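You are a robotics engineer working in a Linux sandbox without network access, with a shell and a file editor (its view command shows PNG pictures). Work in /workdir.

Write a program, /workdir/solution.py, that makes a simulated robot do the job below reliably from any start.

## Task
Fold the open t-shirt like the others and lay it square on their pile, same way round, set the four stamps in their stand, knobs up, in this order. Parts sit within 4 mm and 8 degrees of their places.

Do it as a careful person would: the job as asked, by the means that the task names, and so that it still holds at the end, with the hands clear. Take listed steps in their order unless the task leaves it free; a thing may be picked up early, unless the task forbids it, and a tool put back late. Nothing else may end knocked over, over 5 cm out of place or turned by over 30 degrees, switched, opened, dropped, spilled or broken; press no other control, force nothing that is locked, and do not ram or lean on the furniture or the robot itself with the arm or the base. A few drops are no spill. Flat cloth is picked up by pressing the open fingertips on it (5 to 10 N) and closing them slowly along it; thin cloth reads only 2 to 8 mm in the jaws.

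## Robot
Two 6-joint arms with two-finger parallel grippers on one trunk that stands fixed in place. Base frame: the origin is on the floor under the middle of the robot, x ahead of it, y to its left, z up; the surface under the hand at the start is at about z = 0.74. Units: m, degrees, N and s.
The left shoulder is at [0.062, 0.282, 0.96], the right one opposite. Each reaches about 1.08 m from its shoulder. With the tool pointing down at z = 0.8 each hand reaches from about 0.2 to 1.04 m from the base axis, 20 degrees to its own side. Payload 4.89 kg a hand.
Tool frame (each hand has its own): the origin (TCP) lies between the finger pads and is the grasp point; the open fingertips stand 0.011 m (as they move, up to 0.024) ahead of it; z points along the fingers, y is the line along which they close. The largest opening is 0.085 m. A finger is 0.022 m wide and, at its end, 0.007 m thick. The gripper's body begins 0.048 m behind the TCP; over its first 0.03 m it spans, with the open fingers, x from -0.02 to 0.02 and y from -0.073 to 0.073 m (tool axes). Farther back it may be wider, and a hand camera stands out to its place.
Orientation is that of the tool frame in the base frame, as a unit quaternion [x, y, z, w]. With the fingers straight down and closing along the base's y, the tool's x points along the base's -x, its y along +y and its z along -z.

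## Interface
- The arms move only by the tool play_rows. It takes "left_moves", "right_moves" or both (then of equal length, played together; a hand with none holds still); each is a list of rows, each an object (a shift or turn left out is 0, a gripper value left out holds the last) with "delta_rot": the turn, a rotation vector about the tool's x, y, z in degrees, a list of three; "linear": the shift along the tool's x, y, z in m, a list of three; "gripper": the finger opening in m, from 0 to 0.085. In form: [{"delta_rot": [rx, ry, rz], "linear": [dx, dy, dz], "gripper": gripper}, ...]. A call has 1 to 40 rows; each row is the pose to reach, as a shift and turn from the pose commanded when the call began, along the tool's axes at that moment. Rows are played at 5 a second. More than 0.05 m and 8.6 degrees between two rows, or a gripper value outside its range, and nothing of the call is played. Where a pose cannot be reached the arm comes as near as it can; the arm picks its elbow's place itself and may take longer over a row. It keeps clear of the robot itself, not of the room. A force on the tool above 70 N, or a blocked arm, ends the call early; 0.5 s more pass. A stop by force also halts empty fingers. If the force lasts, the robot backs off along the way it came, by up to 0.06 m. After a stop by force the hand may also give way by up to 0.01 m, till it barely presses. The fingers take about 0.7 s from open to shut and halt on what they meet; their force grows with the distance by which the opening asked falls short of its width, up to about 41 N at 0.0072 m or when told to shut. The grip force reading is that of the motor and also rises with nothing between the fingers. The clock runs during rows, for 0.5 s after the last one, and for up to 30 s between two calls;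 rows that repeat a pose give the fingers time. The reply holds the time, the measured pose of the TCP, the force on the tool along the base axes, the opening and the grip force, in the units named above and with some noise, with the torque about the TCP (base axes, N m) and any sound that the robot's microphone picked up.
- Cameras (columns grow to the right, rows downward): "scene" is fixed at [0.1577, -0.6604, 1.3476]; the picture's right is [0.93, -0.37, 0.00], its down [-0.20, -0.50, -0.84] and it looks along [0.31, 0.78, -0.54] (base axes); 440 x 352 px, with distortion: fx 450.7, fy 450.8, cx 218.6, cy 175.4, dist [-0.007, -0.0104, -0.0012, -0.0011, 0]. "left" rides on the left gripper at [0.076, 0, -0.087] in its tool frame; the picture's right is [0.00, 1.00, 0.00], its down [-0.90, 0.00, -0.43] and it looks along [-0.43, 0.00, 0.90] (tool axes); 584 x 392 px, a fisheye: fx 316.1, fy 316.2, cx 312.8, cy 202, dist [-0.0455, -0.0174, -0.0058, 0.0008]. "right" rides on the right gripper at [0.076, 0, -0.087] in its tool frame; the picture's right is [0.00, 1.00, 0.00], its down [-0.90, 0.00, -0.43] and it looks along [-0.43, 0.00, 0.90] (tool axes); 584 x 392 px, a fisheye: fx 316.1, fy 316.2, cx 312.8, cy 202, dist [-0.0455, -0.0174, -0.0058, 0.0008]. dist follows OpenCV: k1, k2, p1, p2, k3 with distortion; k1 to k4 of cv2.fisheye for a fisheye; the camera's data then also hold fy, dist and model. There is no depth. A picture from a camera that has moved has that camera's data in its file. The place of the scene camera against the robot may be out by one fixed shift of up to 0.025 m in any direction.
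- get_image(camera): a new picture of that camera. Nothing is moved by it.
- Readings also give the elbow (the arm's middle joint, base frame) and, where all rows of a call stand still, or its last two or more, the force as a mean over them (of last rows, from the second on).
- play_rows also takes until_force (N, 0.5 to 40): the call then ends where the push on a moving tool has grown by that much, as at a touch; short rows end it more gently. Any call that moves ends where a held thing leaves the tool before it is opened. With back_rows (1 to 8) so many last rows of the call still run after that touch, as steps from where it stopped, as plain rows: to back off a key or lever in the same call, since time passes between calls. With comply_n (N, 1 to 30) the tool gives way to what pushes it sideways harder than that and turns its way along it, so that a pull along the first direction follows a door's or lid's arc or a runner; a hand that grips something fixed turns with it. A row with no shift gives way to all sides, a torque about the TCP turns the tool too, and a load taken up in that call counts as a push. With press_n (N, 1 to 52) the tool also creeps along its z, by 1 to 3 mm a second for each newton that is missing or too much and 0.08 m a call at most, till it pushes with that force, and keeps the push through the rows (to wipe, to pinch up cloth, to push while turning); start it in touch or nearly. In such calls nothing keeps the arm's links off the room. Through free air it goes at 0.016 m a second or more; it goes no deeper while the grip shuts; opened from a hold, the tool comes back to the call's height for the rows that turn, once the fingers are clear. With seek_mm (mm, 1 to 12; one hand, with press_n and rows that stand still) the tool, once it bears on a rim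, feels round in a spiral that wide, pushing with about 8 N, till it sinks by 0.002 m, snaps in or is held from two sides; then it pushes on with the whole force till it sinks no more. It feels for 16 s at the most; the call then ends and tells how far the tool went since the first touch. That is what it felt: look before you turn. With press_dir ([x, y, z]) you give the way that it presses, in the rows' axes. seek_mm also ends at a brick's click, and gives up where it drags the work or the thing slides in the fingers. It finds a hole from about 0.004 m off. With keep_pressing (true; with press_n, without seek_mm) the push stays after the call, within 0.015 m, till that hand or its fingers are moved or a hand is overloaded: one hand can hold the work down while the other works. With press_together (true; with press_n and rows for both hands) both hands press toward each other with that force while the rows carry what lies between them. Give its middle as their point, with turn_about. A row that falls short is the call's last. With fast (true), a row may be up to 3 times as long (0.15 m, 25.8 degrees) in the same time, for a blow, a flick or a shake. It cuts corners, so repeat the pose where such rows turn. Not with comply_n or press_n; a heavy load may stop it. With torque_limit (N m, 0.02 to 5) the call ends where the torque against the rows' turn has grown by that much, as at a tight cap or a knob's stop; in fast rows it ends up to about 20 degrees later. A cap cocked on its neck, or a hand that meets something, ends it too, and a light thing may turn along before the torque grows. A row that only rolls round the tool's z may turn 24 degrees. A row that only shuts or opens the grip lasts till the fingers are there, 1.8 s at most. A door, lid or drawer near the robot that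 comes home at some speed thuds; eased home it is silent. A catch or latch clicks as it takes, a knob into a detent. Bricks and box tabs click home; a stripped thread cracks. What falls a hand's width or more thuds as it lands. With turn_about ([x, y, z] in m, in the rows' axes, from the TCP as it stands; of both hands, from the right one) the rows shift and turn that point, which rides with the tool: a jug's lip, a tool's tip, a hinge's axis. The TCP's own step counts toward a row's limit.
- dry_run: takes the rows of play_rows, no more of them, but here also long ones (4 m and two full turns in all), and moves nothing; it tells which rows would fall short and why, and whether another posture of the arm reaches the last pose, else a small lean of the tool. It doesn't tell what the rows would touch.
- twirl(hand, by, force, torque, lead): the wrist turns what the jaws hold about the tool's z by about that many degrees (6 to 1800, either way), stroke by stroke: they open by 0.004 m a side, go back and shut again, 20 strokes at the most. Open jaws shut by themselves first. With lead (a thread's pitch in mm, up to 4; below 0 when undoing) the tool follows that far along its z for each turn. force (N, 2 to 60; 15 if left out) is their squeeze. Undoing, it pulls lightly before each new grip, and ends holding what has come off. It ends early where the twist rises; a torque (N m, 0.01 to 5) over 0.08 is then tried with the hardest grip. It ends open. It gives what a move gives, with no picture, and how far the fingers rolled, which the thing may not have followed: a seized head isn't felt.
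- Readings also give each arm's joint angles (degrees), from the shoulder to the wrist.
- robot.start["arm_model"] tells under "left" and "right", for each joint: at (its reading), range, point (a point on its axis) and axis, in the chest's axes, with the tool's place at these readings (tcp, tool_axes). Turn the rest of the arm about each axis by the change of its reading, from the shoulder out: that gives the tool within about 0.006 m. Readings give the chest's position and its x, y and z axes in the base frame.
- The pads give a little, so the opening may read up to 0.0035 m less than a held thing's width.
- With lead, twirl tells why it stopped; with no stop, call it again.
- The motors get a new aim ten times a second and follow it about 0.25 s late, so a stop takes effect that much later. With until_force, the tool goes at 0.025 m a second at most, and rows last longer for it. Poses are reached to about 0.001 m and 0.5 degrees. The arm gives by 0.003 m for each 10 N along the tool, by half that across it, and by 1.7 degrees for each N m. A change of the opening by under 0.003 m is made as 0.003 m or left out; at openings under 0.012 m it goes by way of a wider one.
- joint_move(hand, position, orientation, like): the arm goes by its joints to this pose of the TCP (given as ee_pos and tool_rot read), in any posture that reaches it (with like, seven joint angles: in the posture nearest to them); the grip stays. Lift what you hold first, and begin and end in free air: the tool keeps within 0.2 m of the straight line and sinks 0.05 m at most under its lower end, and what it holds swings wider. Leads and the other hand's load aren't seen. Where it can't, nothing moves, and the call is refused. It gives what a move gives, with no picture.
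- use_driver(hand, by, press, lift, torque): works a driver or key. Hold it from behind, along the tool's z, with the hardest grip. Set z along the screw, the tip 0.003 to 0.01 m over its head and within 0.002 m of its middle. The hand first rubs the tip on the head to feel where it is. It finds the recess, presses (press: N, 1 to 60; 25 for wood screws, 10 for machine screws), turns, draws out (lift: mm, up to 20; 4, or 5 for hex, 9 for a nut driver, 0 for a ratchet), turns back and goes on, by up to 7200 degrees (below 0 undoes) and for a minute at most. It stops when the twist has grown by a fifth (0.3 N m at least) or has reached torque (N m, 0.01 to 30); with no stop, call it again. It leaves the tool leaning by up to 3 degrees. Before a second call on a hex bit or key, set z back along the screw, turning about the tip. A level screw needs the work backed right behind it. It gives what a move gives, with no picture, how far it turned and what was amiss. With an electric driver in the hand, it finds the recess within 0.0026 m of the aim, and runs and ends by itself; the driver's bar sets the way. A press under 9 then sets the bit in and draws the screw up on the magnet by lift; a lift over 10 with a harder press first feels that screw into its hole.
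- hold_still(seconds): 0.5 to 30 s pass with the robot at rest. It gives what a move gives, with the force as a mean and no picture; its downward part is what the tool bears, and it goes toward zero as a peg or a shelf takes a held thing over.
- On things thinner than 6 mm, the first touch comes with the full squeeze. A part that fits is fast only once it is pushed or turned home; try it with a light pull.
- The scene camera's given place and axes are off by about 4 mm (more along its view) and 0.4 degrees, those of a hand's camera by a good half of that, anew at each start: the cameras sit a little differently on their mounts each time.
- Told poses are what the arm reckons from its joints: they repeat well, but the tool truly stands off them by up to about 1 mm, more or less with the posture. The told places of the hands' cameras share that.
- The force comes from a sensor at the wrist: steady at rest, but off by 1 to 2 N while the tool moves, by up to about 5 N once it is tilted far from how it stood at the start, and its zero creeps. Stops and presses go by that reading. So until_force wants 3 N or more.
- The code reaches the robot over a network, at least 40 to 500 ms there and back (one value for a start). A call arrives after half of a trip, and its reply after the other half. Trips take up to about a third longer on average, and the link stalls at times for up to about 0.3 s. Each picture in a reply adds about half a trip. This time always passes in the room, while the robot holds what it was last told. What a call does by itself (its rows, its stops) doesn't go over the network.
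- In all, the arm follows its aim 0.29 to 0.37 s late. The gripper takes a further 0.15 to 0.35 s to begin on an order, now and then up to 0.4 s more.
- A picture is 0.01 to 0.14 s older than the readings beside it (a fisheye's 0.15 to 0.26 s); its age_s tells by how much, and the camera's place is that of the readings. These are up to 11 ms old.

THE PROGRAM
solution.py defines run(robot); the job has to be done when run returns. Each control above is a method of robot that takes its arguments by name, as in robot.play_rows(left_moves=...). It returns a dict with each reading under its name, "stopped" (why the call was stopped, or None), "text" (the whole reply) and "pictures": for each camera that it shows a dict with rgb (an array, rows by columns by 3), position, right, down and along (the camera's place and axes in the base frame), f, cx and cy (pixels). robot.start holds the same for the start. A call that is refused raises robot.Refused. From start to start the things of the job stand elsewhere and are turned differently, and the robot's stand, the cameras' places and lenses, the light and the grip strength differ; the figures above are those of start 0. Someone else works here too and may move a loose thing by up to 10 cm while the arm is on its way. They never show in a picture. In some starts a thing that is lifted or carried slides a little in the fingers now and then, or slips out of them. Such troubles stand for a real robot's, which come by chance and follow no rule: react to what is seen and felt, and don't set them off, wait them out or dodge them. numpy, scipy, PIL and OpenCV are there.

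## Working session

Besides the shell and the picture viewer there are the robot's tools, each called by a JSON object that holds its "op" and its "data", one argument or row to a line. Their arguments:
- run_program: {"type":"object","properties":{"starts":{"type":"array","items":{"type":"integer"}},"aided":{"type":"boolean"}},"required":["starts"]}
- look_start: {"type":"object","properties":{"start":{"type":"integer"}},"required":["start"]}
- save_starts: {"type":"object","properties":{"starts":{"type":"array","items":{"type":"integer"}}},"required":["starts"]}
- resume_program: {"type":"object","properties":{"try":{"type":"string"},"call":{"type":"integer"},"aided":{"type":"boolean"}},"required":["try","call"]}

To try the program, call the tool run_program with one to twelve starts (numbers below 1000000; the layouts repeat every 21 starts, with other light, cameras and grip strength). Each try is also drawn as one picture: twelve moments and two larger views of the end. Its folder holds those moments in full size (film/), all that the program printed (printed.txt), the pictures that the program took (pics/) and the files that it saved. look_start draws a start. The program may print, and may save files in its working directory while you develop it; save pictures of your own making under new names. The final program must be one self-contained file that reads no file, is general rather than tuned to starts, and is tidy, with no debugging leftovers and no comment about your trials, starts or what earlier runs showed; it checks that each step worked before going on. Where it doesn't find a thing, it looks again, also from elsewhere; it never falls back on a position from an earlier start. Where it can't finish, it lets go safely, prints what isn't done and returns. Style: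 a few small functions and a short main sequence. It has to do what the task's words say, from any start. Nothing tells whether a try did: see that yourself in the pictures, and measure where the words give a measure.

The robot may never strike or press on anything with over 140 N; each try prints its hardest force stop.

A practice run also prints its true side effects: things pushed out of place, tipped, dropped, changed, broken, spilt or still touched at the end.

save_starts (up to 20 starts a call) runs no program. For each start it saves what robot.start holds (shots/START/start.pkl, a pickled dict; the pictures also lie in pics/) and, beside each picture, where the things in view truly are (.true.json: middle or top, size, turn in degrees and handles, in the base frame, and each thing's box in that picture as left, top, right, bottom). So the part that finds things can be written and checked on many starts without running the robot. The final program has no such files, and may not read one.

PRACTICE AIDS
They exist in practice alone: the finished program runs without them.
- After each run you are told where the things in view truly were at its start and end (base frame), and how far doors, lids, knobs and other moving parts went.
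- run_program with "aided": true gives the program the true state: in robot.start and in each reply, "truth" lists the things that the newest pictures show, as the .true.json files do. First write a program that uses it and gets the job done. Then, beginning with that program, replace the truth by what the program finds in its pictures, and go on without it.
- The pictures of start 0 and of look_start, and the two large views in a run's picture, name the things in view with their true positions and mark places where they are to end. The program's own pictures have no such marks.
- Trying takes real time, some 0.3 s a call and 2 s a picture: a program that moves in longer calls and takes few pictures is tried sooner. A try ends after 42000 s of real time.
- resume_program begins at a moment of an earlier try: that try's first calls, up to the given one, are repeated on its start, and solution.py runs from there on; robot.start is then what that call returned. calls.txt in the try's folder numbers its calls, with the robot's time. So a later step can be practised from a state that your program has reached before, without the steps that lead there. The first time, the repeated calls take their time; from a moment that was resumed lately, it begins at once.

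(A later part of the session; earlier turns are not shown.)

View /workdir/out/m.png

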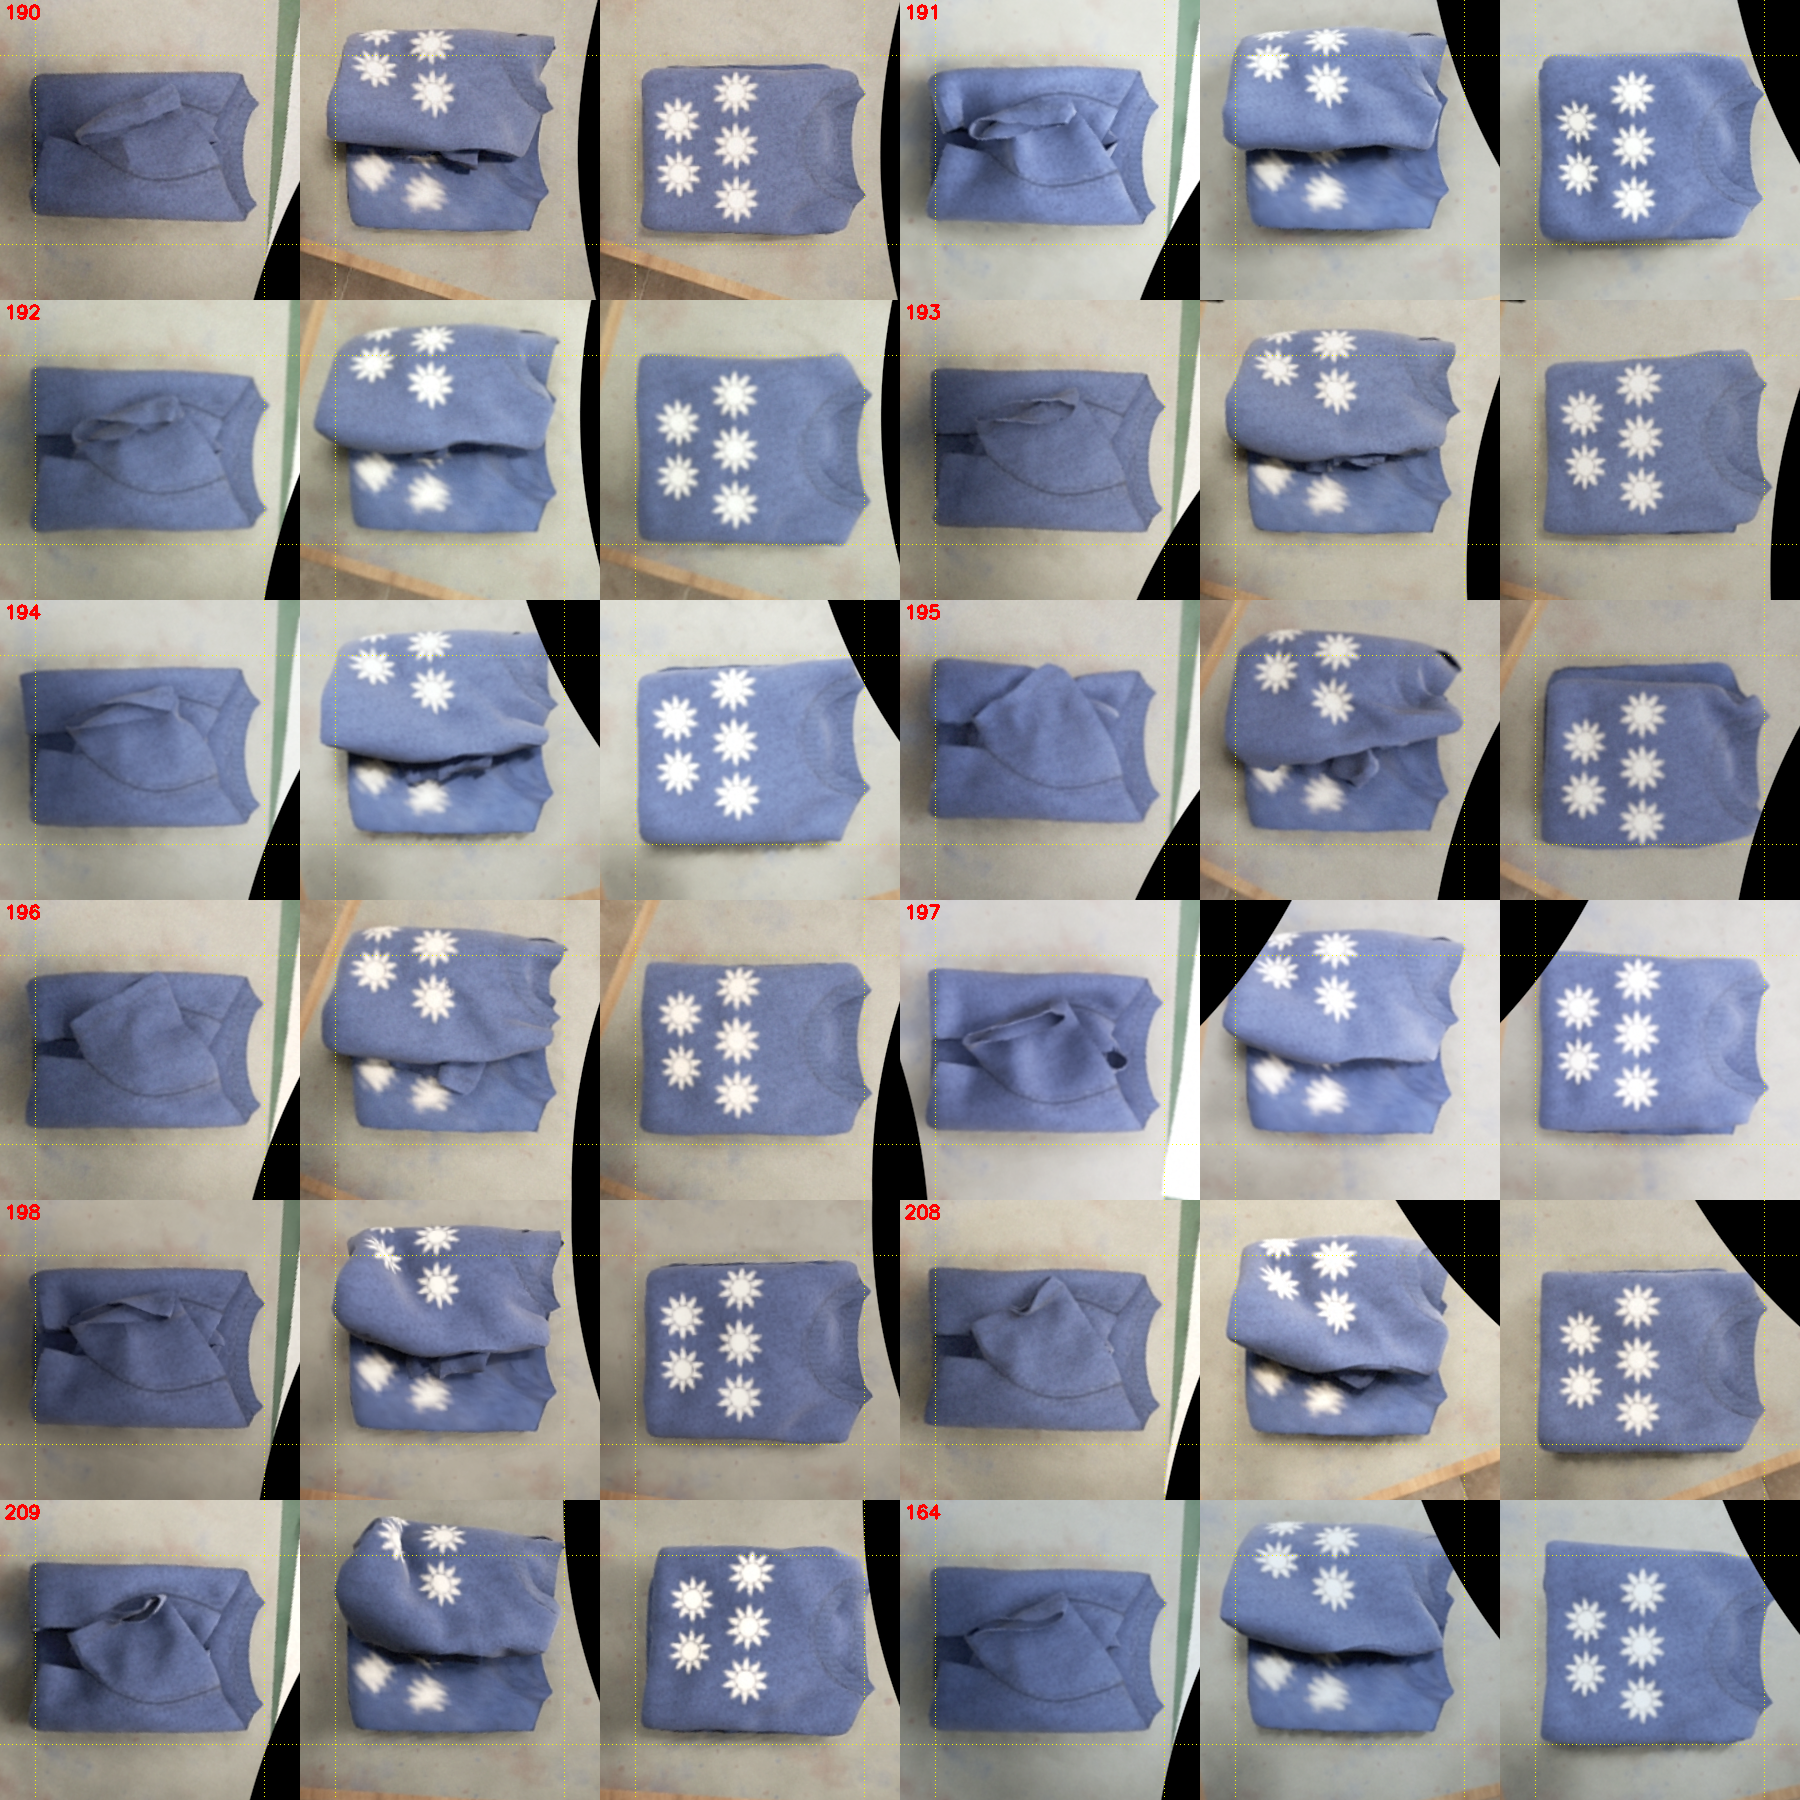

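{"op": "run_program", "data": {
  "starts": [0,2,4,9,11,18,1,16],
  "aided": true
}}

```text
start 0: the program ran to its end; ended at 425 s after 354 calls; force stops 0; side effects: none; picture: runs/048_start0/film.png
truly, at the start (base frame, m): blue t-shirt middle [0.506, -0.25, 0.742], its own corners (two of the hem, then the upper outer ends) [[0.283, -0.428, 0.742], [0.266, -0.096, 0.742], [0.608, 0.008, 0.743], [0.634, -0.496, 0.743]], the middle of its top edge [0.709, -0.239, 0.742], 100% lying open; round stamp middle [0.33, 0.109, 0.763], turned 72.0 degrees; round stamp middle [0.319, 0.242, 0.763], turned 2.0 degrees; round stamp middle [0.407, -0.052, 0.763], turned -17.0 degrees; round stamp middle [0.457, 0.216, 0.763], turned 17.0 degrees; stamp stand middle [0.565, 0.15, 0.749], turned -90.0 degrees; kit case middle [0.855, 0.11, 0.757], turned 90.0 degrees; napkin middle [0.88, -0.26, 0.741], its own corners [[1.044, -0.128, 0.741], [0.748, -0.097, 0.742], [0.722, -0.392, 0.741], [1.008, -0.422, 0.741]], 99% lying open; hexagonal resist block middle [0.75, -0.545, 0.758], turned 107.0 degrees
truly, at the end (base frame, m): blue t-shirt middle [0.506, -0.25, 0.742], its own corners (two of the hem, then the upper outer ends) [[0.283, -0.428, 0.742], [0.266, -0.096, 0.742], [0.608, 0.008, 0.743], [0.634, -0.496, 0.743]], the middle of its top edge [0.709, -0.239, 0.742], 100% lying open; round stamp middle [0.565, 0.179, 0.769], turned 96.0 degrees; round stamp middle [0.565, 0.234, 0.769], turned 27.0 degrees; round stamp middle [0.565, 0.066, 0.769], turned 2.0 degrees; round stamp middle [0.565, 0.122, 0.769], turned 31.0 degrees; folded blue t-shirt middle [0.465, -0.621, 0.771], turned -98.0 degrees; folded blue t-shirt middle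 [0.464, -0.624, 0.75], turned -100.0 degrees; hexagonal resist block middle [0.75, -0.545, 0.758], turned 107.0 degrees
seated 0 upright [-0.2    0.157] -90 ('tilt', 0, [1.0, 0.0]) stand [0.563 0.148]
seated 1 upright [0.068 0.107] -90 ('tilt', 0, [-0.0, 1.0]) stand [0.564 0.148]
seated 1 upright [-0.05   0.168] -90 ('tilt', 0, [1.0, 0.0]) stand [0.563 0.148]
seated 2 upright [0.094 0.244] -90 ('tilt', 0, [0.0, -0.0]) stand [0.563 0.148]
seated 2 upright [-0.037  0.235] -90 ('tilt', 0, [0.0, 0.0]) stand [0.564 0.148]
seated 3 fallen [0.13  0.109] 110 ('tilt', 111, [10.0, -2.0]) stand [0.563 0.148]
PLACED [-0.017  0.074] angle -65
seated 3 fallen [-0.02   0.078] -62 ('tilt', 111, [13.0, -1.0]) stand [0.563 0.148]
   grip True (0.0455, 40.7) w 0.0466 z 0.773 lean [-33. -17.]
seated 3 upright [0.045 0.118] -90 ('tilt', 0, [0.0, -1.0]) stand [0.563 0.148]
seated 3 fallen [0.058 0.128] 150 ('tilt', 91, [18.0, 1.0]) stand [0.563 0.148]
PLACED [ 0.019 -0.072] angle 90
seated 3 fallen [ 0.018 -0.078] 90 ('tilt', 79, [23.0, -0.0]) stand [0.563 0.148]
   grip True (0.0451, 38.8) w 0.0466 z 0.773 lean [38. -0.]
seated 3 fallen [-0.117  0.178] 46 ('tilt', 111, [10.0, 0.0]) stand [0.563 0.148]
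   grip False None w 0.0466 z 0.774 lean [ 18. -15.]
seated 3 fallen [-0.118  0.18 ] 50 ('tilt', 111, [10.0, -2.0]) stand [0.563 0.148]
   grip True (0.0476, 40.7) w 0.0466 z 0.774 lean [ 22. -16.]
seated 3 upright [0.009 0.143] -90 ('tilt', 0, [1.0, -0.0]) stand [0.563 0.148]

start 2: the program ran to its end; ended at 440 s after 342 calls; force stops 0; side effects: none; picture: runs/048_start2/film.png
truly, at the start (base frame, m): blue t-shirt middle [0.744, 0.15, 0.742], its own corners (two of the hem, then the upper outer ends) [[0.966, 0.328, 0.742], [0.984, -0.004, 0.742], [0.642, -0.108, 0.743], [0.616, 0.396, 0.743]], the middle of its top edge [0.541, 0.139, 0.742], 100% lying open; round stamp middle [0.922, -0.083, 0.763], turned -154.0 degrees; round stamp middle [0.78, -0.139, 0.763], turned 20.0 degrees; round stamp middle [0.857, -0.17, 0.763], turned -144.0 degrees; round stamp middle [0.873, -0.365, 0.763], turned 126.0 degrees; napkin middle [0.37, 0.16, 0.741], its own corners [[0.206, 0.027, 0.741], [0.502, -0.003, 0.742], [0.528, 0.292, 0.741], [0.242, 0.322, 0.741]], 99% lying open; kit case middle [0.395, -0.21, 0.757], turned -90.0 degrees; stamp stand middle [0.685, -0.25, 0.749], turned 90.0 degrees; hexagonal resist block middle [0.5, 0.445, 0.758], turned -73.0 degrees; blue indigo pot middle [0.425, 0.445, 0.766], turned -90.0 degrees
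truly, at the end (base frame, m): blue t-shirt middle [0.744, 0.15, 0.742], its own corners (two of the hem, then the upper outer ends) [[0.966, 0.328, 0.742], [0.984, -0.004, 0.742], [0.642, -0.108, 0.743], [0.616, 0.396, 0.743]], the middle of its top edge [0.541, 0.139, 0.742], 100% lying open; round stamp middle [0.687, -0.279, 0.769], turned -162.0 degrees; round stamp middle [0.686, -0.222, 0.769], turned -168.0 degrees; round stamp middle [0.687, -0.334, 0.769], turned -154.0 degrees; round stamp middle [0.686, -0.166, 0.769], turned -102.0 degrees; red madder pot middle [0.387, 0.525, 0.766], turned -90.0 degrees; square resist block middle [0.462, 0.525, 0.758], turned -73.0 degrees; blue indigo pot middle [0.425, 0.445, 0.766], turned -90.0 degrees; purple logwood pot middle [0.312, 0.525, 0.766], turned -90.0 degrees; hexagonal resist block middle [0.5, 0.445, 0.758], turned -73.0 degrees; triangular resist block middle [0.356, 0.447, 0.758], turned -73.0 degrees; yellow weld pot middle [0.275, 0.445, 0.766], turned -90.0 degrees; folded blue t-shirt middle [0.739, 0.531, 0.771], turned 77.0 degrees; folded blue t-shirt middle [0.741, 0.53, 0.75], turned 75.0 degrees; kit case middle [0.395, -0.21, 0.757], turned -90.0 degrees
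seated 0 upright [ 0.08  -0.171] -90 ('tilt', 0, [0.0, 1.0]) stand [ 0.686 -0.25 ]
seated 1 upright [ 0.111 -0.094] -90 ('tilt', 0, [-0.0, 1.0]) stand [ 0.686 -0.25 ]
seated 1 upright [ 0.166 -0.237] -90 ('tilt', 0, [-1.0, 1.0]) stand [ 0.686 -0.25 ]
seated 2 fallen [ 0.12  -0.097] -158 ('tilt', 91, [19.0, -1.0]) stand [ 0.686 -0.25 ]
PLACED [-0.041  0.072] angle 270
seated 2 fallen [-0.037  0.071] -90 ('tilt', 99, [14.0, 1.0]) stand [ 0.688 -0.25 ]
   grip True (0.0459, 37.9) w 0.0466 z 0.773 lean [-38.   0.]
seated 2 upright [ 0.07  -0.158] -90 ('tilt', 0, [0.0, 0.0]) stand [ 0.688 -0.25 ]
seated 2 fallen [ 0.066 -0.158] -158 ('tilt', 111, [11.0, 2.0]) stand [ 0.688 -0.25 ]
PLACED [-0.034  0.074] angle -65
seated 2 fallen [-0.033  0.075] -62 ('tilt', 111, [10.0, -1.0]) stand [ 0.688 -0.25 ]
   grip True (0.0455, 37.4) w 0.0466 z 0.773 lean [-33. -17.]
seated 2 upright [ 0.15  -0.211] -90 ('tilt', 0, [0.0, 0.0]) stand [ 0.688 -0.25 ]
seated 3 upright [-0.116 -0.184] -90 ('tilt', 0, [0.0, 0.0]) stand [ 0.688 -0.25 ]
seated 3 fallen [-0.108 -0.201] -178 ('tilt', 91, [20.0, -1.0]) stand [ 0.688 -0.25 ]
PLACED [-0.053  0.06 ] angle 25
seated 3 fallen [-0.057  0.061] 26 ('tilt', 91, [19.0, -1.0]) stand [ 0.688 -0.25 ]
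   grip True (0.0459, 37.0) w 0.046 z 0.768 lean [0. 0.]
seated 3 fallen [-0.136 -0.184] 2 ('tilt', 91, [20.0, 1.0]) stand [ 0.688 -0.25 ]
   grip True (0.0455, 37.2) w 0.0466 z 0.773 lean [  1. -38.]
seated 3 upright [ 0.147 -0.177] -90 ('tilt', 0, [-0.0, 1.0]) stand [ 0.688 -0.25 ]

start 4: the program ran to its end; ended at 499 s after 390 calls; force stops 0; side effects: none; picture: runs/048_start4/film.png
truly, at the start (base frame, m): blue t-shirt middle [0.744, 0.1, 0.742], its own corners (two of the hem, then the upper outer ends) [[0.966, 0.278, 0.742], [0.984, -0.054, 0.742], [0.642, -0.158, 0.743], [0.616, 0.346, 0.743]], the middle of its top edge [0.541, 0.089, 0.742], 100% lying open; round stamp middle [0.825, -0.194, 0.763], turned -135.0 degrees; round stamp middle [0.903, -0.417, 0.763], turned 20.0 degrees; round stamp middle [0.921, -0.295, 0.763], turned 89.0 degrees; round stamp middle [0.758, -0.325, 0.763], turned 95.0 degrees; stamp stand middle [0.685, -0.3, 0.749], turned 90.0 degrees; kit case middle [0.395, -0.26, 0.757], turned -90.0 degrees; napkin middle [0.37, 0.11, 0.741], its own corners [[0.206, -0.023, 0.741], [0.502, -0.053, 0.742], [0.528, 0.242, 0.741], [0.242, 0.272, 0.741]], 99% lying open
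truly, at the end (base frame, m): blue t-shirt middle [0.744, 0.1, 0.742], its own corners (two of the hem, then the upper outer ends) [[0.966, 0.278, 0.742], [0.984, -0.054, 0.742], [0.642, -0.158, 0.743], [0.616, 0.346, 0.743]], the middle of its top edge [0.541, 0.089, 0.742], 100% lying open; round stamp middle [0.685, -0.216, 0.769], turned -122.0 degrees; round stamp middle [0.685, -0.273, 0.769], turned 34.0 degrees; round stamp middle [0.686, -0.384, 0.769], turned 84.0 degrees; round stamp middle [0.685, -0.328, 0.769], turned 96.0 degrees; red madder pot middle [0.387, 0.475, 0.766], turned -90.0 degrees; square resist block middle [0.462, 0.475, 0.758], turned -73.0 degrees; purple logwood pot middle [0.312, 0.475, 0.766], turned -90.0 degrees; blue indigo pot middle [0.425, 0.395, 0.766], turned -90.0 degrees; hexagonal resist block middle [0.5, 0.395, 0.758], turned -73.0 degrees; triangular resist block middle [0.356, 0.397, 0.758], turned -73.0 degrees; yellow weld pot middle [0.275, 0.395, 0.766], turned -90.0 degrees; kit case middle [0.395, -0.26, 0.757], turned -90.0 degrees; folded blue t-shirt middle [0.771, 0.498, 0.771], turned 106.0 degrees; folded blue t-shirt middle [0.772, 0.49, 0.75], turned 104.0 degrees
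seated 0 upright [ 0.008 -0.237] -90 ('tilt', 0, [0.0, 0.0]) stand [ 0.684 -0.301]
seated 1 upright [-0.023 -0.075] -90 ('tilt', 0, [0.0, -0.0]) stand [ 0.684 -0.301]
seated 1 upright [-0.024 -0.075] -90 ('tilt', 0, [0.0, 0.0]) stand [ 0.684 -0.301]
seated 2 upright [ 0.108 -0.141] -90 ('tilt', 0, [-0.0, -0.0]) stand [ 0.684 -0.301]
seated 2 fallen [ 0.113 -0.134] -162 ('tilt', 91, [19.0, 2.0]) stand [ 0.684 -0.301]
PLACED [0.02  0.059] angle 170
seated 2 fallen [0.022 0.056] 170 ('tilt', 91, [19.0, 1.0]) stand [ 0.684 -0.301]
   grip True (0.0459, 30.8) w 0.046 z 0.768 lean [ 0. -0.]
seated 2 fallen [-0.006 -0.076] -170 ('tilt', 91, [18.0, 2.0]) stand [ 0.684 -0.301]
   grip True (0.0459, 31.2) w 0.046 z 0.768 lean [0. 0.]
seated 2 upright [-0.114 -0.22 ] -90 ('tilt', 0, [0.0, -0.0]) stand [ 0.684 -0.301]
seated 3 fallen [ 0.007 -0.279] 162 ('tilt', 111, [11.0, -4.0]) stand [ 0.685 -0.301]
   grip True (0.0465, 31.0) w 0.0466 z 0.773 lean [11. 36.]
seated 3 upright [ 0.008 -0.217] -90 ('tilt', 0, [-1.0, -0.0]) stand [ 0.684 -0.301]
seated 3 fallen [ 0.013 -0.219] -170 ('tilt', 91, [18.0, -0.0]) stand [ 0.684 -0.301]
PLACED [0.054 0.074] angle 245
seated 3 fallen [0.052 0.076] -114 ('tilt', 91, [18.0, 2.0]) stand [ 0.684 -0.301]
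   grip True (0.0456, 30.6) w 0.0466 z 0.773 lean [-34.  15.]
seated 3 upright [-0.116 -0.201] -90 ('tilt', 0, [0.0, -0.0]) stand [ 0.685 -0.301]

start 9: the program ran to its end; ended at 453 s after 360 calls; force stops 0; side effects: none; picture: runs/048_start9/film.png
truly, at the start (base frame, m): blue t-shirt middle [0.744, 0.25, 0.742], its own corners (two of the hem, then the upper outer ends) [[0.966, 0.428, 0.742], [0.984, 0.096, 0.742], [0.642, -0.008, 0.743], [0.616, 0.496, 0.743]], the middle of its top edge [0.541, 0.239, 0.742], 100% lying open; round stamp middle [0.874, 0.031, 0.763], turned -140.0 degrees; round stamp middle [0.849, -0.147, 0.763], turned 6.0 degrees; round stamp middle [0.84, -0.058, 0.763], turned 106.0 degrees; round stamp middle [0.955, -0.162, 0.763], turned -105.0 degrees; kit case middle [0.395, -0.11, 0.757], turned -90.0 degrees; stamp stand middle [0.685, -0.15, 0.749], turned 90.0 degrees; hexagonal resist block middle [0.5, 0.545, 0.758], turned -73.0 degrees; blue indigo pot middle [0.425, 0.545, 0.766], turned -90.0 degrees; folded blue t-shirt middle [0.776, 0.655, 0.771], turned 98.0 degrees
truly, at the end (base frame, m): blue t-shirt middle [0.744, 0.25, 0.742], its own corners (two of the hem, then the upper outer ends) [[0.966, 0.428, 0.742], [0.984, 0.096, 0.742], [0.642, -0.008, 0.743], [0.616, 0.496, 0.743]], the middle of its top edge [0.541, 0.239, 0.742], 100% lying open; round stamp middle [0.685, -0.178, 0.769], turned -148.0 degrees; round stamp middle [0.686, -0.234, 0.769], turned 3.0 degrees; round stamp middle [0.685, -0.121, 0.769], turned -112.0 degrees; round stamp middle [0.685, -0.066, 0.769], turned 1.0 degrees; blue indigo pot middle [0.425, 0.545, 0.766], turned -90.0 degrees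; hexagonal resist block middle [0.5, 0.545, 0.758], turned -73.0 degrees; red madder pot middle [0.387, 0.625, 0.766], turned -90.0 degrees; square resist block middle [0.462, 0.625, 0.758], turned -73.0 degrees; triangular resist block middle [0.356, 0.547, 0.758], turned -73.0 degrees; purple logwood pot middle [0.312, 0.625, 0.766], turned -90.0 degrees; yellow weld pot middle [0.275, 0.545, 0.766], turned -90.0 degrees; napkin middle [0.37, 0.26, 0.741], its own corners [[0.206, 0.127, 0.741], [0.502, 0.097, 0.742], [0.528, 0.392, 0.741], [0.242, 0.422, 0.741]], 99% lying open; folded blue t-shirt middle [0.776, 0.655, 0.771], turned 98.0 degrees
seated 0 upright [ 0.004 -0.164] -90 ('tilt', 0, [1.0, 1.0]) stand [ 0.685 -0.152]
seated 1 upright [ 0.094 -0.155] -90 ('tilt', 0, [0.0, -0.0]) stand [ 0.685 -0.152]
seated 1 upright [ 0.183 -0.189] -90 ('tilt', 0, [1.0, -0.0]) stand [ 0.685 -0.152]
seated 2 fallen [ 0.098 -0.153] -154 ('tilt', 91, [19.0, -0.0]) stand [ 0.685 -0.15 ]
PLACED [ 0.04 -0.07] angle 45
seated 2 fallen [ 0.039 -0.07 ] 46 ('tilt', 91, [21.0, -1.0]) stand [ 0.686 -0.152]
   grip True (0.0456, 29.8) w 0.0466 z 0.785 lean [ 26. -25.]
seated 2 upright [ 0.006 -0.169] -90 ('tilt', 0, [0.0, 1.0]) stand [ 0.685 -0.152]
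seated 2 fallen [ 0.018 -0.181] -162 ('tilt', 91, [19.0, -1.0]) stand [ 0.685 -0.152]
PLACED [-0.087 -0.057] angle 180
seated 2 fallen [-0.105 -0.062] 178 ('tilt', 111, [9.0, -2.0]) stand [ 0.685 -0.152]
   grip False (0.0512, 29.7) w 0.046 z 0.768 lean [ 0. -0.]
   grip True (0.0456, 29.2) w 0.0466 z 0.785 lean [ 1. 38.]
seated 2 upright [ 0.182 -0.185] -90 ('tilt', 0, [1.0, 0.0]) stand [ 0.685 -0.152]
seated 3 upright [-0.01 -0.27] -90 ('tilt', 0, [1.0, -0.0]) stand [ 0.685 -0.152]
seated 3 fallen [-0.002 -0.266] -158 ('tilt', 91, [20.0, -0.0]) stand [ 0.685 -0.152]
PLACED [-0.018 -0.074] angle 115
seated 3 fallen [-0.016 -0.073] 138 ('tilt', 91, [18.0, -0.0]) stand [ 0.685 -0.152]
   grip True (0.0451, 29.1) w 0.0466 z 0.785 lean [24. 27.]
seated 3 upright [ 0.181 -0.186] -90 ('tilt', 0, [0.0, -0.0]) stand [ 0.685 -0.152]

start 11: the program ran to its end; ended at 522 s after 354 calls; force stops 0; side effects: none; picture: runs/048_start11/film.png
truly, at the start (base frame, m): blue t-shirt middle [0.506, -0.25, 0.742], its own corners (two of the hem, then the upper outer ends) [[0.283, -0.428, 0.742], [0.266, -0.096, 0.742], [0.608, 0.008, 0.743], [0.634, -0.496, 0.743]], the middle of its top edge [0.709, -0.239, 0.742], 100% lying open; round stamp middle [0.33, 0.267, 0.763], turned 78.0 degrees; round stamp middle [0.392, 0.081, 0.763], turned 101.0 degrees; round stamp middle [0.371, 0.16, 0.763], turned -15.0 degrees; round stamp middle [0.44, 0.239, 0.763], turned -103.0 degrees; stamp stand middle [0.565, 0.15, 0.749], turned -90.0 degrees; kit case middle [0.855, 0.11, 0.757], turned 90.0 degrees
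truly, at the end (base frame, m): blue t-shirt middle [0.506, -0.25, 0.742], its own corners (two of the hem, then the upper outer ends) [[0.283, -0.428, 0.742], [0.266, -0.096, 0.742], [0.608, 0.008, 0.743], [0.634, -0.496, 0.743]], the middle of its top edge [0.709, -0.239, 0.742], 100% lying open; round stamp middle [0.565, 0.233, 0.769], turned 80.0 degrees; round stamp middle [0.565, 0.065, 0.769], turned 111.0 degrees; round stamp middle [0.565, 0.121, 0.769], turned -6.0 degrees; round stamp middle [0.566, 0.177, 0.769], turned 49.0 degrees; folded blue t-shirt middle [0.524, -0.636, 0.771], turned -109.0 degrees; folded blue t-shirt middle [0.522, -0.631, 0.75], turned -111.0 degrees; hexagonal resist block middle [0.75, -0.545, 0.758], turned 107.0 degrees
seated 0 upright [-0.068  0.171] -90 ('tilt', 0, [1.0, 0.0]) stand [0.561 0.151]
seated 1 upright [0.119 0.23 ] -90 ('tilt', 0, [0.0, -0.0]) stand [0.561 0.151]
seated 1 upright [0.012 0.191] -90 ('tilt', 0, [1.0, -0.0]) stand [0.561 0.151]
seated 2 upright [0.089 0.122] -90 ('tilt', 0, [1.0, -0.0]) stand [0.561 0.151]
seated 2 fallen [0.098 0.121] 154 ('tilt', 91, [20.0, 3.0]) stand [0.561 0.151]
seated 2 fallen [0.061 0.074] 118 ('tilt', 91, [18.0, 4.0]) stand [0.561 0.151]
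   grip True (0.0462, 20.1) w 0.0466 z 0.773 lean [33. 17.]
seated 2 upright [0.08  0.131] -90 ('tilt', 0, [1.0, 0.0]) stand [0.563 0.149]
seated 3 fallen [0.117 0.217] 150 ('tilt', 91, [20.0, 4.0]) stand [0.561 0.15 ]
   grip True (0.0462, 21.0) w 0.0466 z 0.773 lean [18. 32.]
seated 3 upright [0.078 0.126] -90 ('tilt', 0, [1.0, 0.0]) stand [0.561 0.15 ]
seated 3 fallen [0.086 0.127] 154 ('tilt', 91, [19.0, 5.0]) stand [0.561 0.15 ]
PLACED [-0.086  0.059] angle 10
seated 3 fallen [-0.086  0.058] 10 ('tilt', 91, [18.0, -2.0]) stand [0.561 0.15 ]
   grip True (0.0459, 20.7) w 0.046 z 0.768 lean [0. 0.]
seated 3 fallen [0.064 0.116] -22 ('tilt', 91, [20.0, 0.0]) stand [0.561 0.15 ]
   grip True (0.0456, 21.5) w 0.0466 z 0.773 lean [-13. -35.]
seated 3 upright [0.084 0.126] -90 ('tilt', 0, [1.0, -0.0]) stand [0.563 0.15 ]
   grip False (0.0, 17.4) w 0.0255 z 0.786 lean [ 0. -0.]
seated 3 upright [0.151 0.12 ] -90 ('tilt', 0, [1.0, 0.0]) stand [0.563 0.15 ]

start 18: the program ran to its end; ended at 507 s after 473 calls; force stops 0; side effects: none; picture: runs/048_start18/film.png
truly, at the start (base frame, m): blue t-shirt middle [0.806, -0.25, 0.742], its own corners (two of the hem, then the upper outer ends) [[0.583, -0.428, 0.742], [0.566, -0.096, 0.742], [0.908, 0.008, 0.743], [0.934, -0.496, 0.743]], the middle of its top edge [1.009, -0.239, 0.742], 100% lying open; round stamp middle [0.771, 0.147, 0.763], turned -76.0 degrees; round stamp middle [0.657, 0.232, 0.763], turned -23.0 degrees; round stamp middle [0.722, 0.048, 0.763], turned -4.0 degrees; round stamp middle [0.6, 0.093, 0.763], turned -89.0 degrees
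truly, at the end (base frame, m): blue t-shirt middle [0.806, -0.25, 0.742], its own corners (two of the hem, then the upper outer ends) [[0.583, -0.428, 0.742], [0.566, -0.096, 0.742], [0.908, 0.008, 0.743], [0.934, -0.496, 0.743]], the middle of its top edge [1.009, -0.239, 0.742], 100% lying open; round stamp middle [0.865, 0.234, 0.769], turned 142.0 degrees; round stamp middle [0.866, 0.121, 0.769], turned -26.0 degrees; round stamp middle [0.866, 0.066, 0.769], turned 1.0 degrees; round stamp middle [0.866, 0.178, 0.769], turned 156.0 degrees
seated 0 upright [-0.103  0.141] -90 ('tilt', 0, [-1.0, -1.0]) stand [0.865 0.151]
seated 1 upright [-0.002  0.093] -90 ('tilt', 0, [-1.0, -1.0]) stand [0.865 0.151]
seated 1 upright [0.085 0.207] -90 ('tilt', 0, [-1.0, -1.0]) stand [0.865 0.151]
seated 2 upright [-0.055  0.265] -90 ('tilt', 0, [-1.0, -1.0]) stand [0.865 0.151]
seated 2 fallen [-0.056  0.255] 150 ('tilt', 91, [19.0, -2.0]) stand [0.865 0.151]
PLACED [-0.023  0.059] angle 45
seated 2 fallen [-0.102  0.053] 122 ('tilt', 111, [12.0, 1.0]) stand [0.865 0.151]
   grip True (0.0456, 32.0) w 0.0466 z 0.773 lean [31. 19.]
seated 2 upright [-0.089  0.161] -90 ('tilt', 0, [-0.0, -1.0]) stand [0.865 0.151]
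seated 3 fallen [0.014 0.121] 162 ('tilt', 91, [19.0, -1.0]) stand [0.865 0.151]
   grip True (0.0456, 31.4) w 0.0466 z 0.773 lean [11. 36.]
seated 3 upright [-0.087  0.169] -90 ('tilt', 0, [-1.0, -1.0]) stand [0.865 0.151]
seated 3 fallen [-0.089  0.155] 150 ('tilt', 91, [19.0, -0.0]) stand [0.865 0.151]
PLACED [ 0.05 -0.07] angle 45
seated 3 fallen [ 0.049 -0.075] 42 ('tilt', 91, [20.0, 2.0]) stand [0.865 0.151]
   grip True (0.0456, 31.5) w 0.0466 z 0.785 lean [ 24. -27.]
seated 3 upright [0.088 0.211] -90 ('tilt', 0, [-1.0, -0.0]) stand [0.865 0.151]

start 1: the program ran to its end; ended at 479 s after 385 calls; force stops 0; side effects: none; picture: runs/048_start1/film.png
truly, at the start (base frame, m): blue t-shirt middle [0.744, 0.2, 0.742], its own corners (two of the hem, then the upper outer ends) [[0.966, 0.378, 0.742], [0.984, 0.046, 0.742], [0.642, -0.058, 0.743], [0.616, 0.446, 0.743]], the middle of its top edge [0.541, 0.189, 0.742], 100% lying open; round stamp middle [0.914, -0.312, 0.763], turned 148.0 degrees; round stamp middle [0.873, -0.218, 0.763], turned 143.0 degrees; round stamp middle [0.855, -0.135, 0.763], turned 81.0 degrees; round stamp middle [0.78, -0.216, 0.763], turned -12.0 degrees; napkin middle [0.37, 0.21, 0.741], its own corners [[0.206, 0.077, 0.741], [0.502, 0.047, 0.742], [0.528, 0.342, 0.741], [0.242, 0.372, 0.741]], 99% lying open; stamp stand middle [0.685, -0.2, 0.749], turned 90.0 degrees; kit case middle [0.395, -0.16, 0.757], turned -90.0 degrees
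truly, at the end (base frame, m): blue t-shirt middle [0.744, 0.2, 0.742], its own corners (two of the hem, then the upper outer ends) [[0.966, 0.378, 0.742], [0.984, 0.046, 0.742], [0.642, -0.058, 0.743], [0.616, 0.446, 0.743]], the middle of its top edge [0.541, 0.189, 0.742], 100% lying open; round stamp middle [0.684, -0.116, 0.769], turned -155.0 degrees; round stamp middle [0.685, -0.228, 0.769], turned 146.0 degrees; round stamp middle [0.684, -0.284, 0.769], turned 73.0 degrees; round stamp middle [0.685, -0.172, 0.769], turned 139.0 degrees; blue indigo pot middle [0.425, 0.495, 0.766], turned -90.0 degrees; red madder pot middle [0.387, 0.575, 0.766], turned -90.0 degrees; square resist block middle [0.462, 0.575, 0.758], turned -73.0 degrees; hexagonal resist block middle [0.5, 0.495, 0.758], turned -73.0 degrees; triangular resist block middle [0.356, 0.497, 0.758], turned -73.0 degrees; purple logwood pot middle [0.312, 0.575, 0.766], turned -90.0 degrees; yellow weld pot middle [0.275, 0.495, 0.766], turned -90.0 degrees; folded blue t-shirt middle [0.746, 0.638, 0.771], turned 108.0 degrees; folded blue t-shirt middle [0.748, 0.631, 0.75], turned 105.0 degrees
seated 0 upright [ 0.062 -0.169] -90 ('tilt', 0, [1.0, 0.0]) stand [ 0.686 -0.199]
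seated 1 upright [-0.018 -0.094] -90 ('tilt', 0, [0.0, 0.0]) stand [ 0.686 -0.199]
seated 1 upright [-0.02  -0.186] -90 ('tilt', 0, [1.0, -0.0]) stand [ 0.686 -0.199]
seated 2 fallen [-0.01 -0.09] -162 ('tilt', 91, [21.0, 0.0]) stand [ 0.686 -0.199]
PLACED [0.07 0.07] angle 225
seated 2 fallen [0.072 0.07 ] -134 ('tilt', 91, [20.0, -2.0]) stand [ 0.686 -0.199]
   grip True (0.0456, 36.4) w 0.0466 z 0.785 lean [-26.  25.]
seated 2 upright [ 0.065 -0.179] -90 ('tilt', 0, [0.0, 0.0]) stand [ 0.686 -0.199]
seated 2 fallen [ 0.072 -0.169] -158 ('tilt', 91, [23.0, 1.0]) stand [ 0.686 -0.199]
PLACED [ 0.037 -0.057] angle 0
seated 2 fallen [ 0.059 -0.056] -6 ('tilt', 111, [8.0, 2.0]) stand [ 0.686 -0.199]
   grip True (0.0508, 36.2) w 0.046 z 0.768 lean [ 0. -0.]
seated 2 fallen [-0.024 -0.187] 10 ('tilt', 111, [9.0, 3.0]) stand [ 0.684 -0.199]
   grip True (0.0459, 36.3) w 0.0466 z 0.773 lean [  6. -37.]
seated 2 upright [-0.026 -0.151] -90 ('tilt', 0, [1.0, -0.0]) stand [ 0.684 -0.199]
seated 3 upright [-0.115 -0.228] -90 ('tilt', 0, [0.0, -0.0]) stand [ 0.684 -0.199]
seated 3 fallen [-0.104 -0.242] -174 ('tilt', 91, [21.0, 1.0]) stand [ 0.686 -0.199]
PLACED [ 0.097 -0.06 ] angle 205
seated 3 fallen [ 0.099 -0.061] -154 ('tilt', 91, [21.0, 0.0]) stand [ 0.684 -0.199]
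   grip True (0.0459, 36.8) w 0.046 z 0.768 lean [0. 0.]
seated 3 fallen [-0.006 -0.147] -166 ('tilt', 91, [21.0, -1.0]) stand [ 0.684 -0.199]
   grip True (0.0451, 36.3) w 0.0466 z 0.773 lean [-9. 37.]
seated 3 upright [-0.028 -0.256] -90 ('tilt', 0, [0.0, 0.0]) stand [ 0.684 -0.199]

start 16: the program ran to its end; ended at 677 s after 581 calls; force stops 0; side effects: none; picture: runs/048_start16/film.png
truly, at the start (base frame, m): blue t-shirt middle [0.506, -0.25, 0.742], its own corners (two of the hem, then the upper outer ends) [[0.283, -0.428, 0.742], [0.266, -0.096, 0.742], [0.608, 0.008, 0.743], [0.634, -0.496, 0.743]], the middle of its top edge [0.709, -0.239, 0.742], 100% lying open; round stamp middle [0.378, 0.078, 0.763], turned 64.0 degrees; round stamp middle [0.417, -0.041, 0.763], turned -125.0 degrees; round stamp middle [0.303, 0.134, 0.763], turned 171.0 degrees; round stamp middle [0.469, 0.26, 0.763], turned 121.0 degrees; stamp stand middle [0.565, 0.15, 0.749], turned -90.0 degrees; napkin middle [0.88, -0.26, 0.741], its own corners [[1.044, -0.128, 0.741], [0.748, -0.097, 0.742], [0.722, -0.392, 0.741], [1.008, -0.422, 0.741]], 99% lying open; kit case middle [0.855, 0.11, 0.757], turned 90.0 degrees; hexagonal resist block middle [0.75, -0.545, 0.758], turned 107.0 degrees; blue indigo pot middle [0.825, -0.545, 0.766], turned 90.0 degrees
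truly, at the end (base frame, m): blue t-shirt middle [0.506, -0.25, 0.742], its own corners (two of the hem, then the upper outer ends) [[0.283, -0.428, 0.742], [0.266, -0.096, 0.742], [0.608, 0.008, 0.743], [0.634, -0.496, 0.743]], the middle of its top edge [0.709, -0.239, 0.742], 100% lying open; round stamp middle [0.564, 0.065, 0.769], turned 76.0 degrees; round stamp middle [0.565, 0.177, 0.769], turned 82.0 degrees; round stamp middle [0.566, 0.233, 0.769], turned 163.0 degrees; round stamp middle [0.565, 0.121, 0.769], turned 110.0 degrees; folded blue t-shirt middle [0.51, -0.657, 0.771], turned -58.0 degrees; folded blue t-shirt middle [0.505, -0.659, 0.75], turned -61.0 degrees; hexagonal resist block middle [0.75, -0.545, 0.758], turned 107.0 degrees
seated 0 upright [-0.073  0.186] -90 ('tilt', 0, [1.0, 1.0]) stand [0.564 0.148]
seated 1 upright [-0.191  0.146] -90 ('tilt', 0, [1.0, 1.0]) stand [0.564 0.148]
seated 1 upright [0.11  0.096] -90 ('tilt', 0, [1.0, 2.0]) stand [0.564 0.148]
seated 2 fallen [-0.188  0.14 ] 130 ('tilt', 91, [19.0, 1.0]) stand [0.564 0.148]
PLACED [-0.049 -0.06 ] angle -25
seated 2 upright [-0.018  0.261] -90 ('tilt', 0, [1.0, 1.0]) stand [0.564 0.148]
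seated 2 fallen [-0.049 -0.058] -26 ('tilt', 91, [20.0, -2.0]) stand [0.564 0.148]
   harness grip failed
seated 2 fallen [-0.05 -0.06] -26 ('tilt', 91, [19.0, 1.0]) stand [0.564 0.148]
   grip True (0.0461, 22.8) w 0.046 z 0.768 lean [ 0. -0.]
seated 2 fallen [0.092 0.103] -22 ('tilt', 91, [19.0, -1.0]) stand [0.564 0.148]
   grip True (0.0456, 24.4) w 0.0466 z 0.773 lean [-13. -35.]
seated 2 upright [0.101 0.099] -90 ('tilt', 0, [1.0, 2.0]) stand [0.564 0.148]
seated 3 fallen [-0.008  0.26 ] 134 ('tilt', 91, [20.0, 2.0]) stand [0.564 0.148]
   grip True (0.0456, 24.1) w 0.0466 z 0.773 lean [26. 25.]
seated 3 upright [0.097 0.101] -90 ('tilt', 0, [0.0, 2.0]) stand [0.564 0.148]
seated 3 fallen [0.103 0.097] 158 ('tilt', 91, [19.0, -0.0]) stand [0.564 0.148]
PLACED [-0.077 -0.057] angle 180
seated 3 fallen [-0.076 -0.054] 178 ('tilt', 91, [18.0, 3.0]) stand [0.564 0.148]
   grip True (0.0461, 24.0) w 0.046 z 0.768 lean [ 0. -0.]
seated 3 fallen [0.126 0.086] 158 ('tilt', 91, [19.0, 3.0]) stand [0.564 0.148]
   grip True (0.0461, 22.9) w 0.046 z 0.768 lean [ 0. -0.]
seated 3 fallen [0.121 0.074] 158 ('tilt', 91, [19.0, -1.0]) stand [0.564 0.148]
   grip True (0.0461, 23.5) w 0.046 z 0.768 lean [ 0. -0.]
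seated 3 fallen [0.126 0.086] 158 ('tilt', 91, [18.0, -1.0]) stand [0.564 0.148]
   grip True (0.0461, 23.8) w 0.046 z 0.768 lean [ 0. -0.]
seated 3 fallen [0.128 0.091] 158 ('tilt', 91, [18.0, 1.0]) stand [0.564 0.148]
   grip True (0.0461, 23.4) w 0.0466 z 0.773 lean [13. 35.]
seated 3 upright [0.098 0.103] -90 ('tilt', 0, [1.0, 2.0]) stand [0.564 0.148]
```

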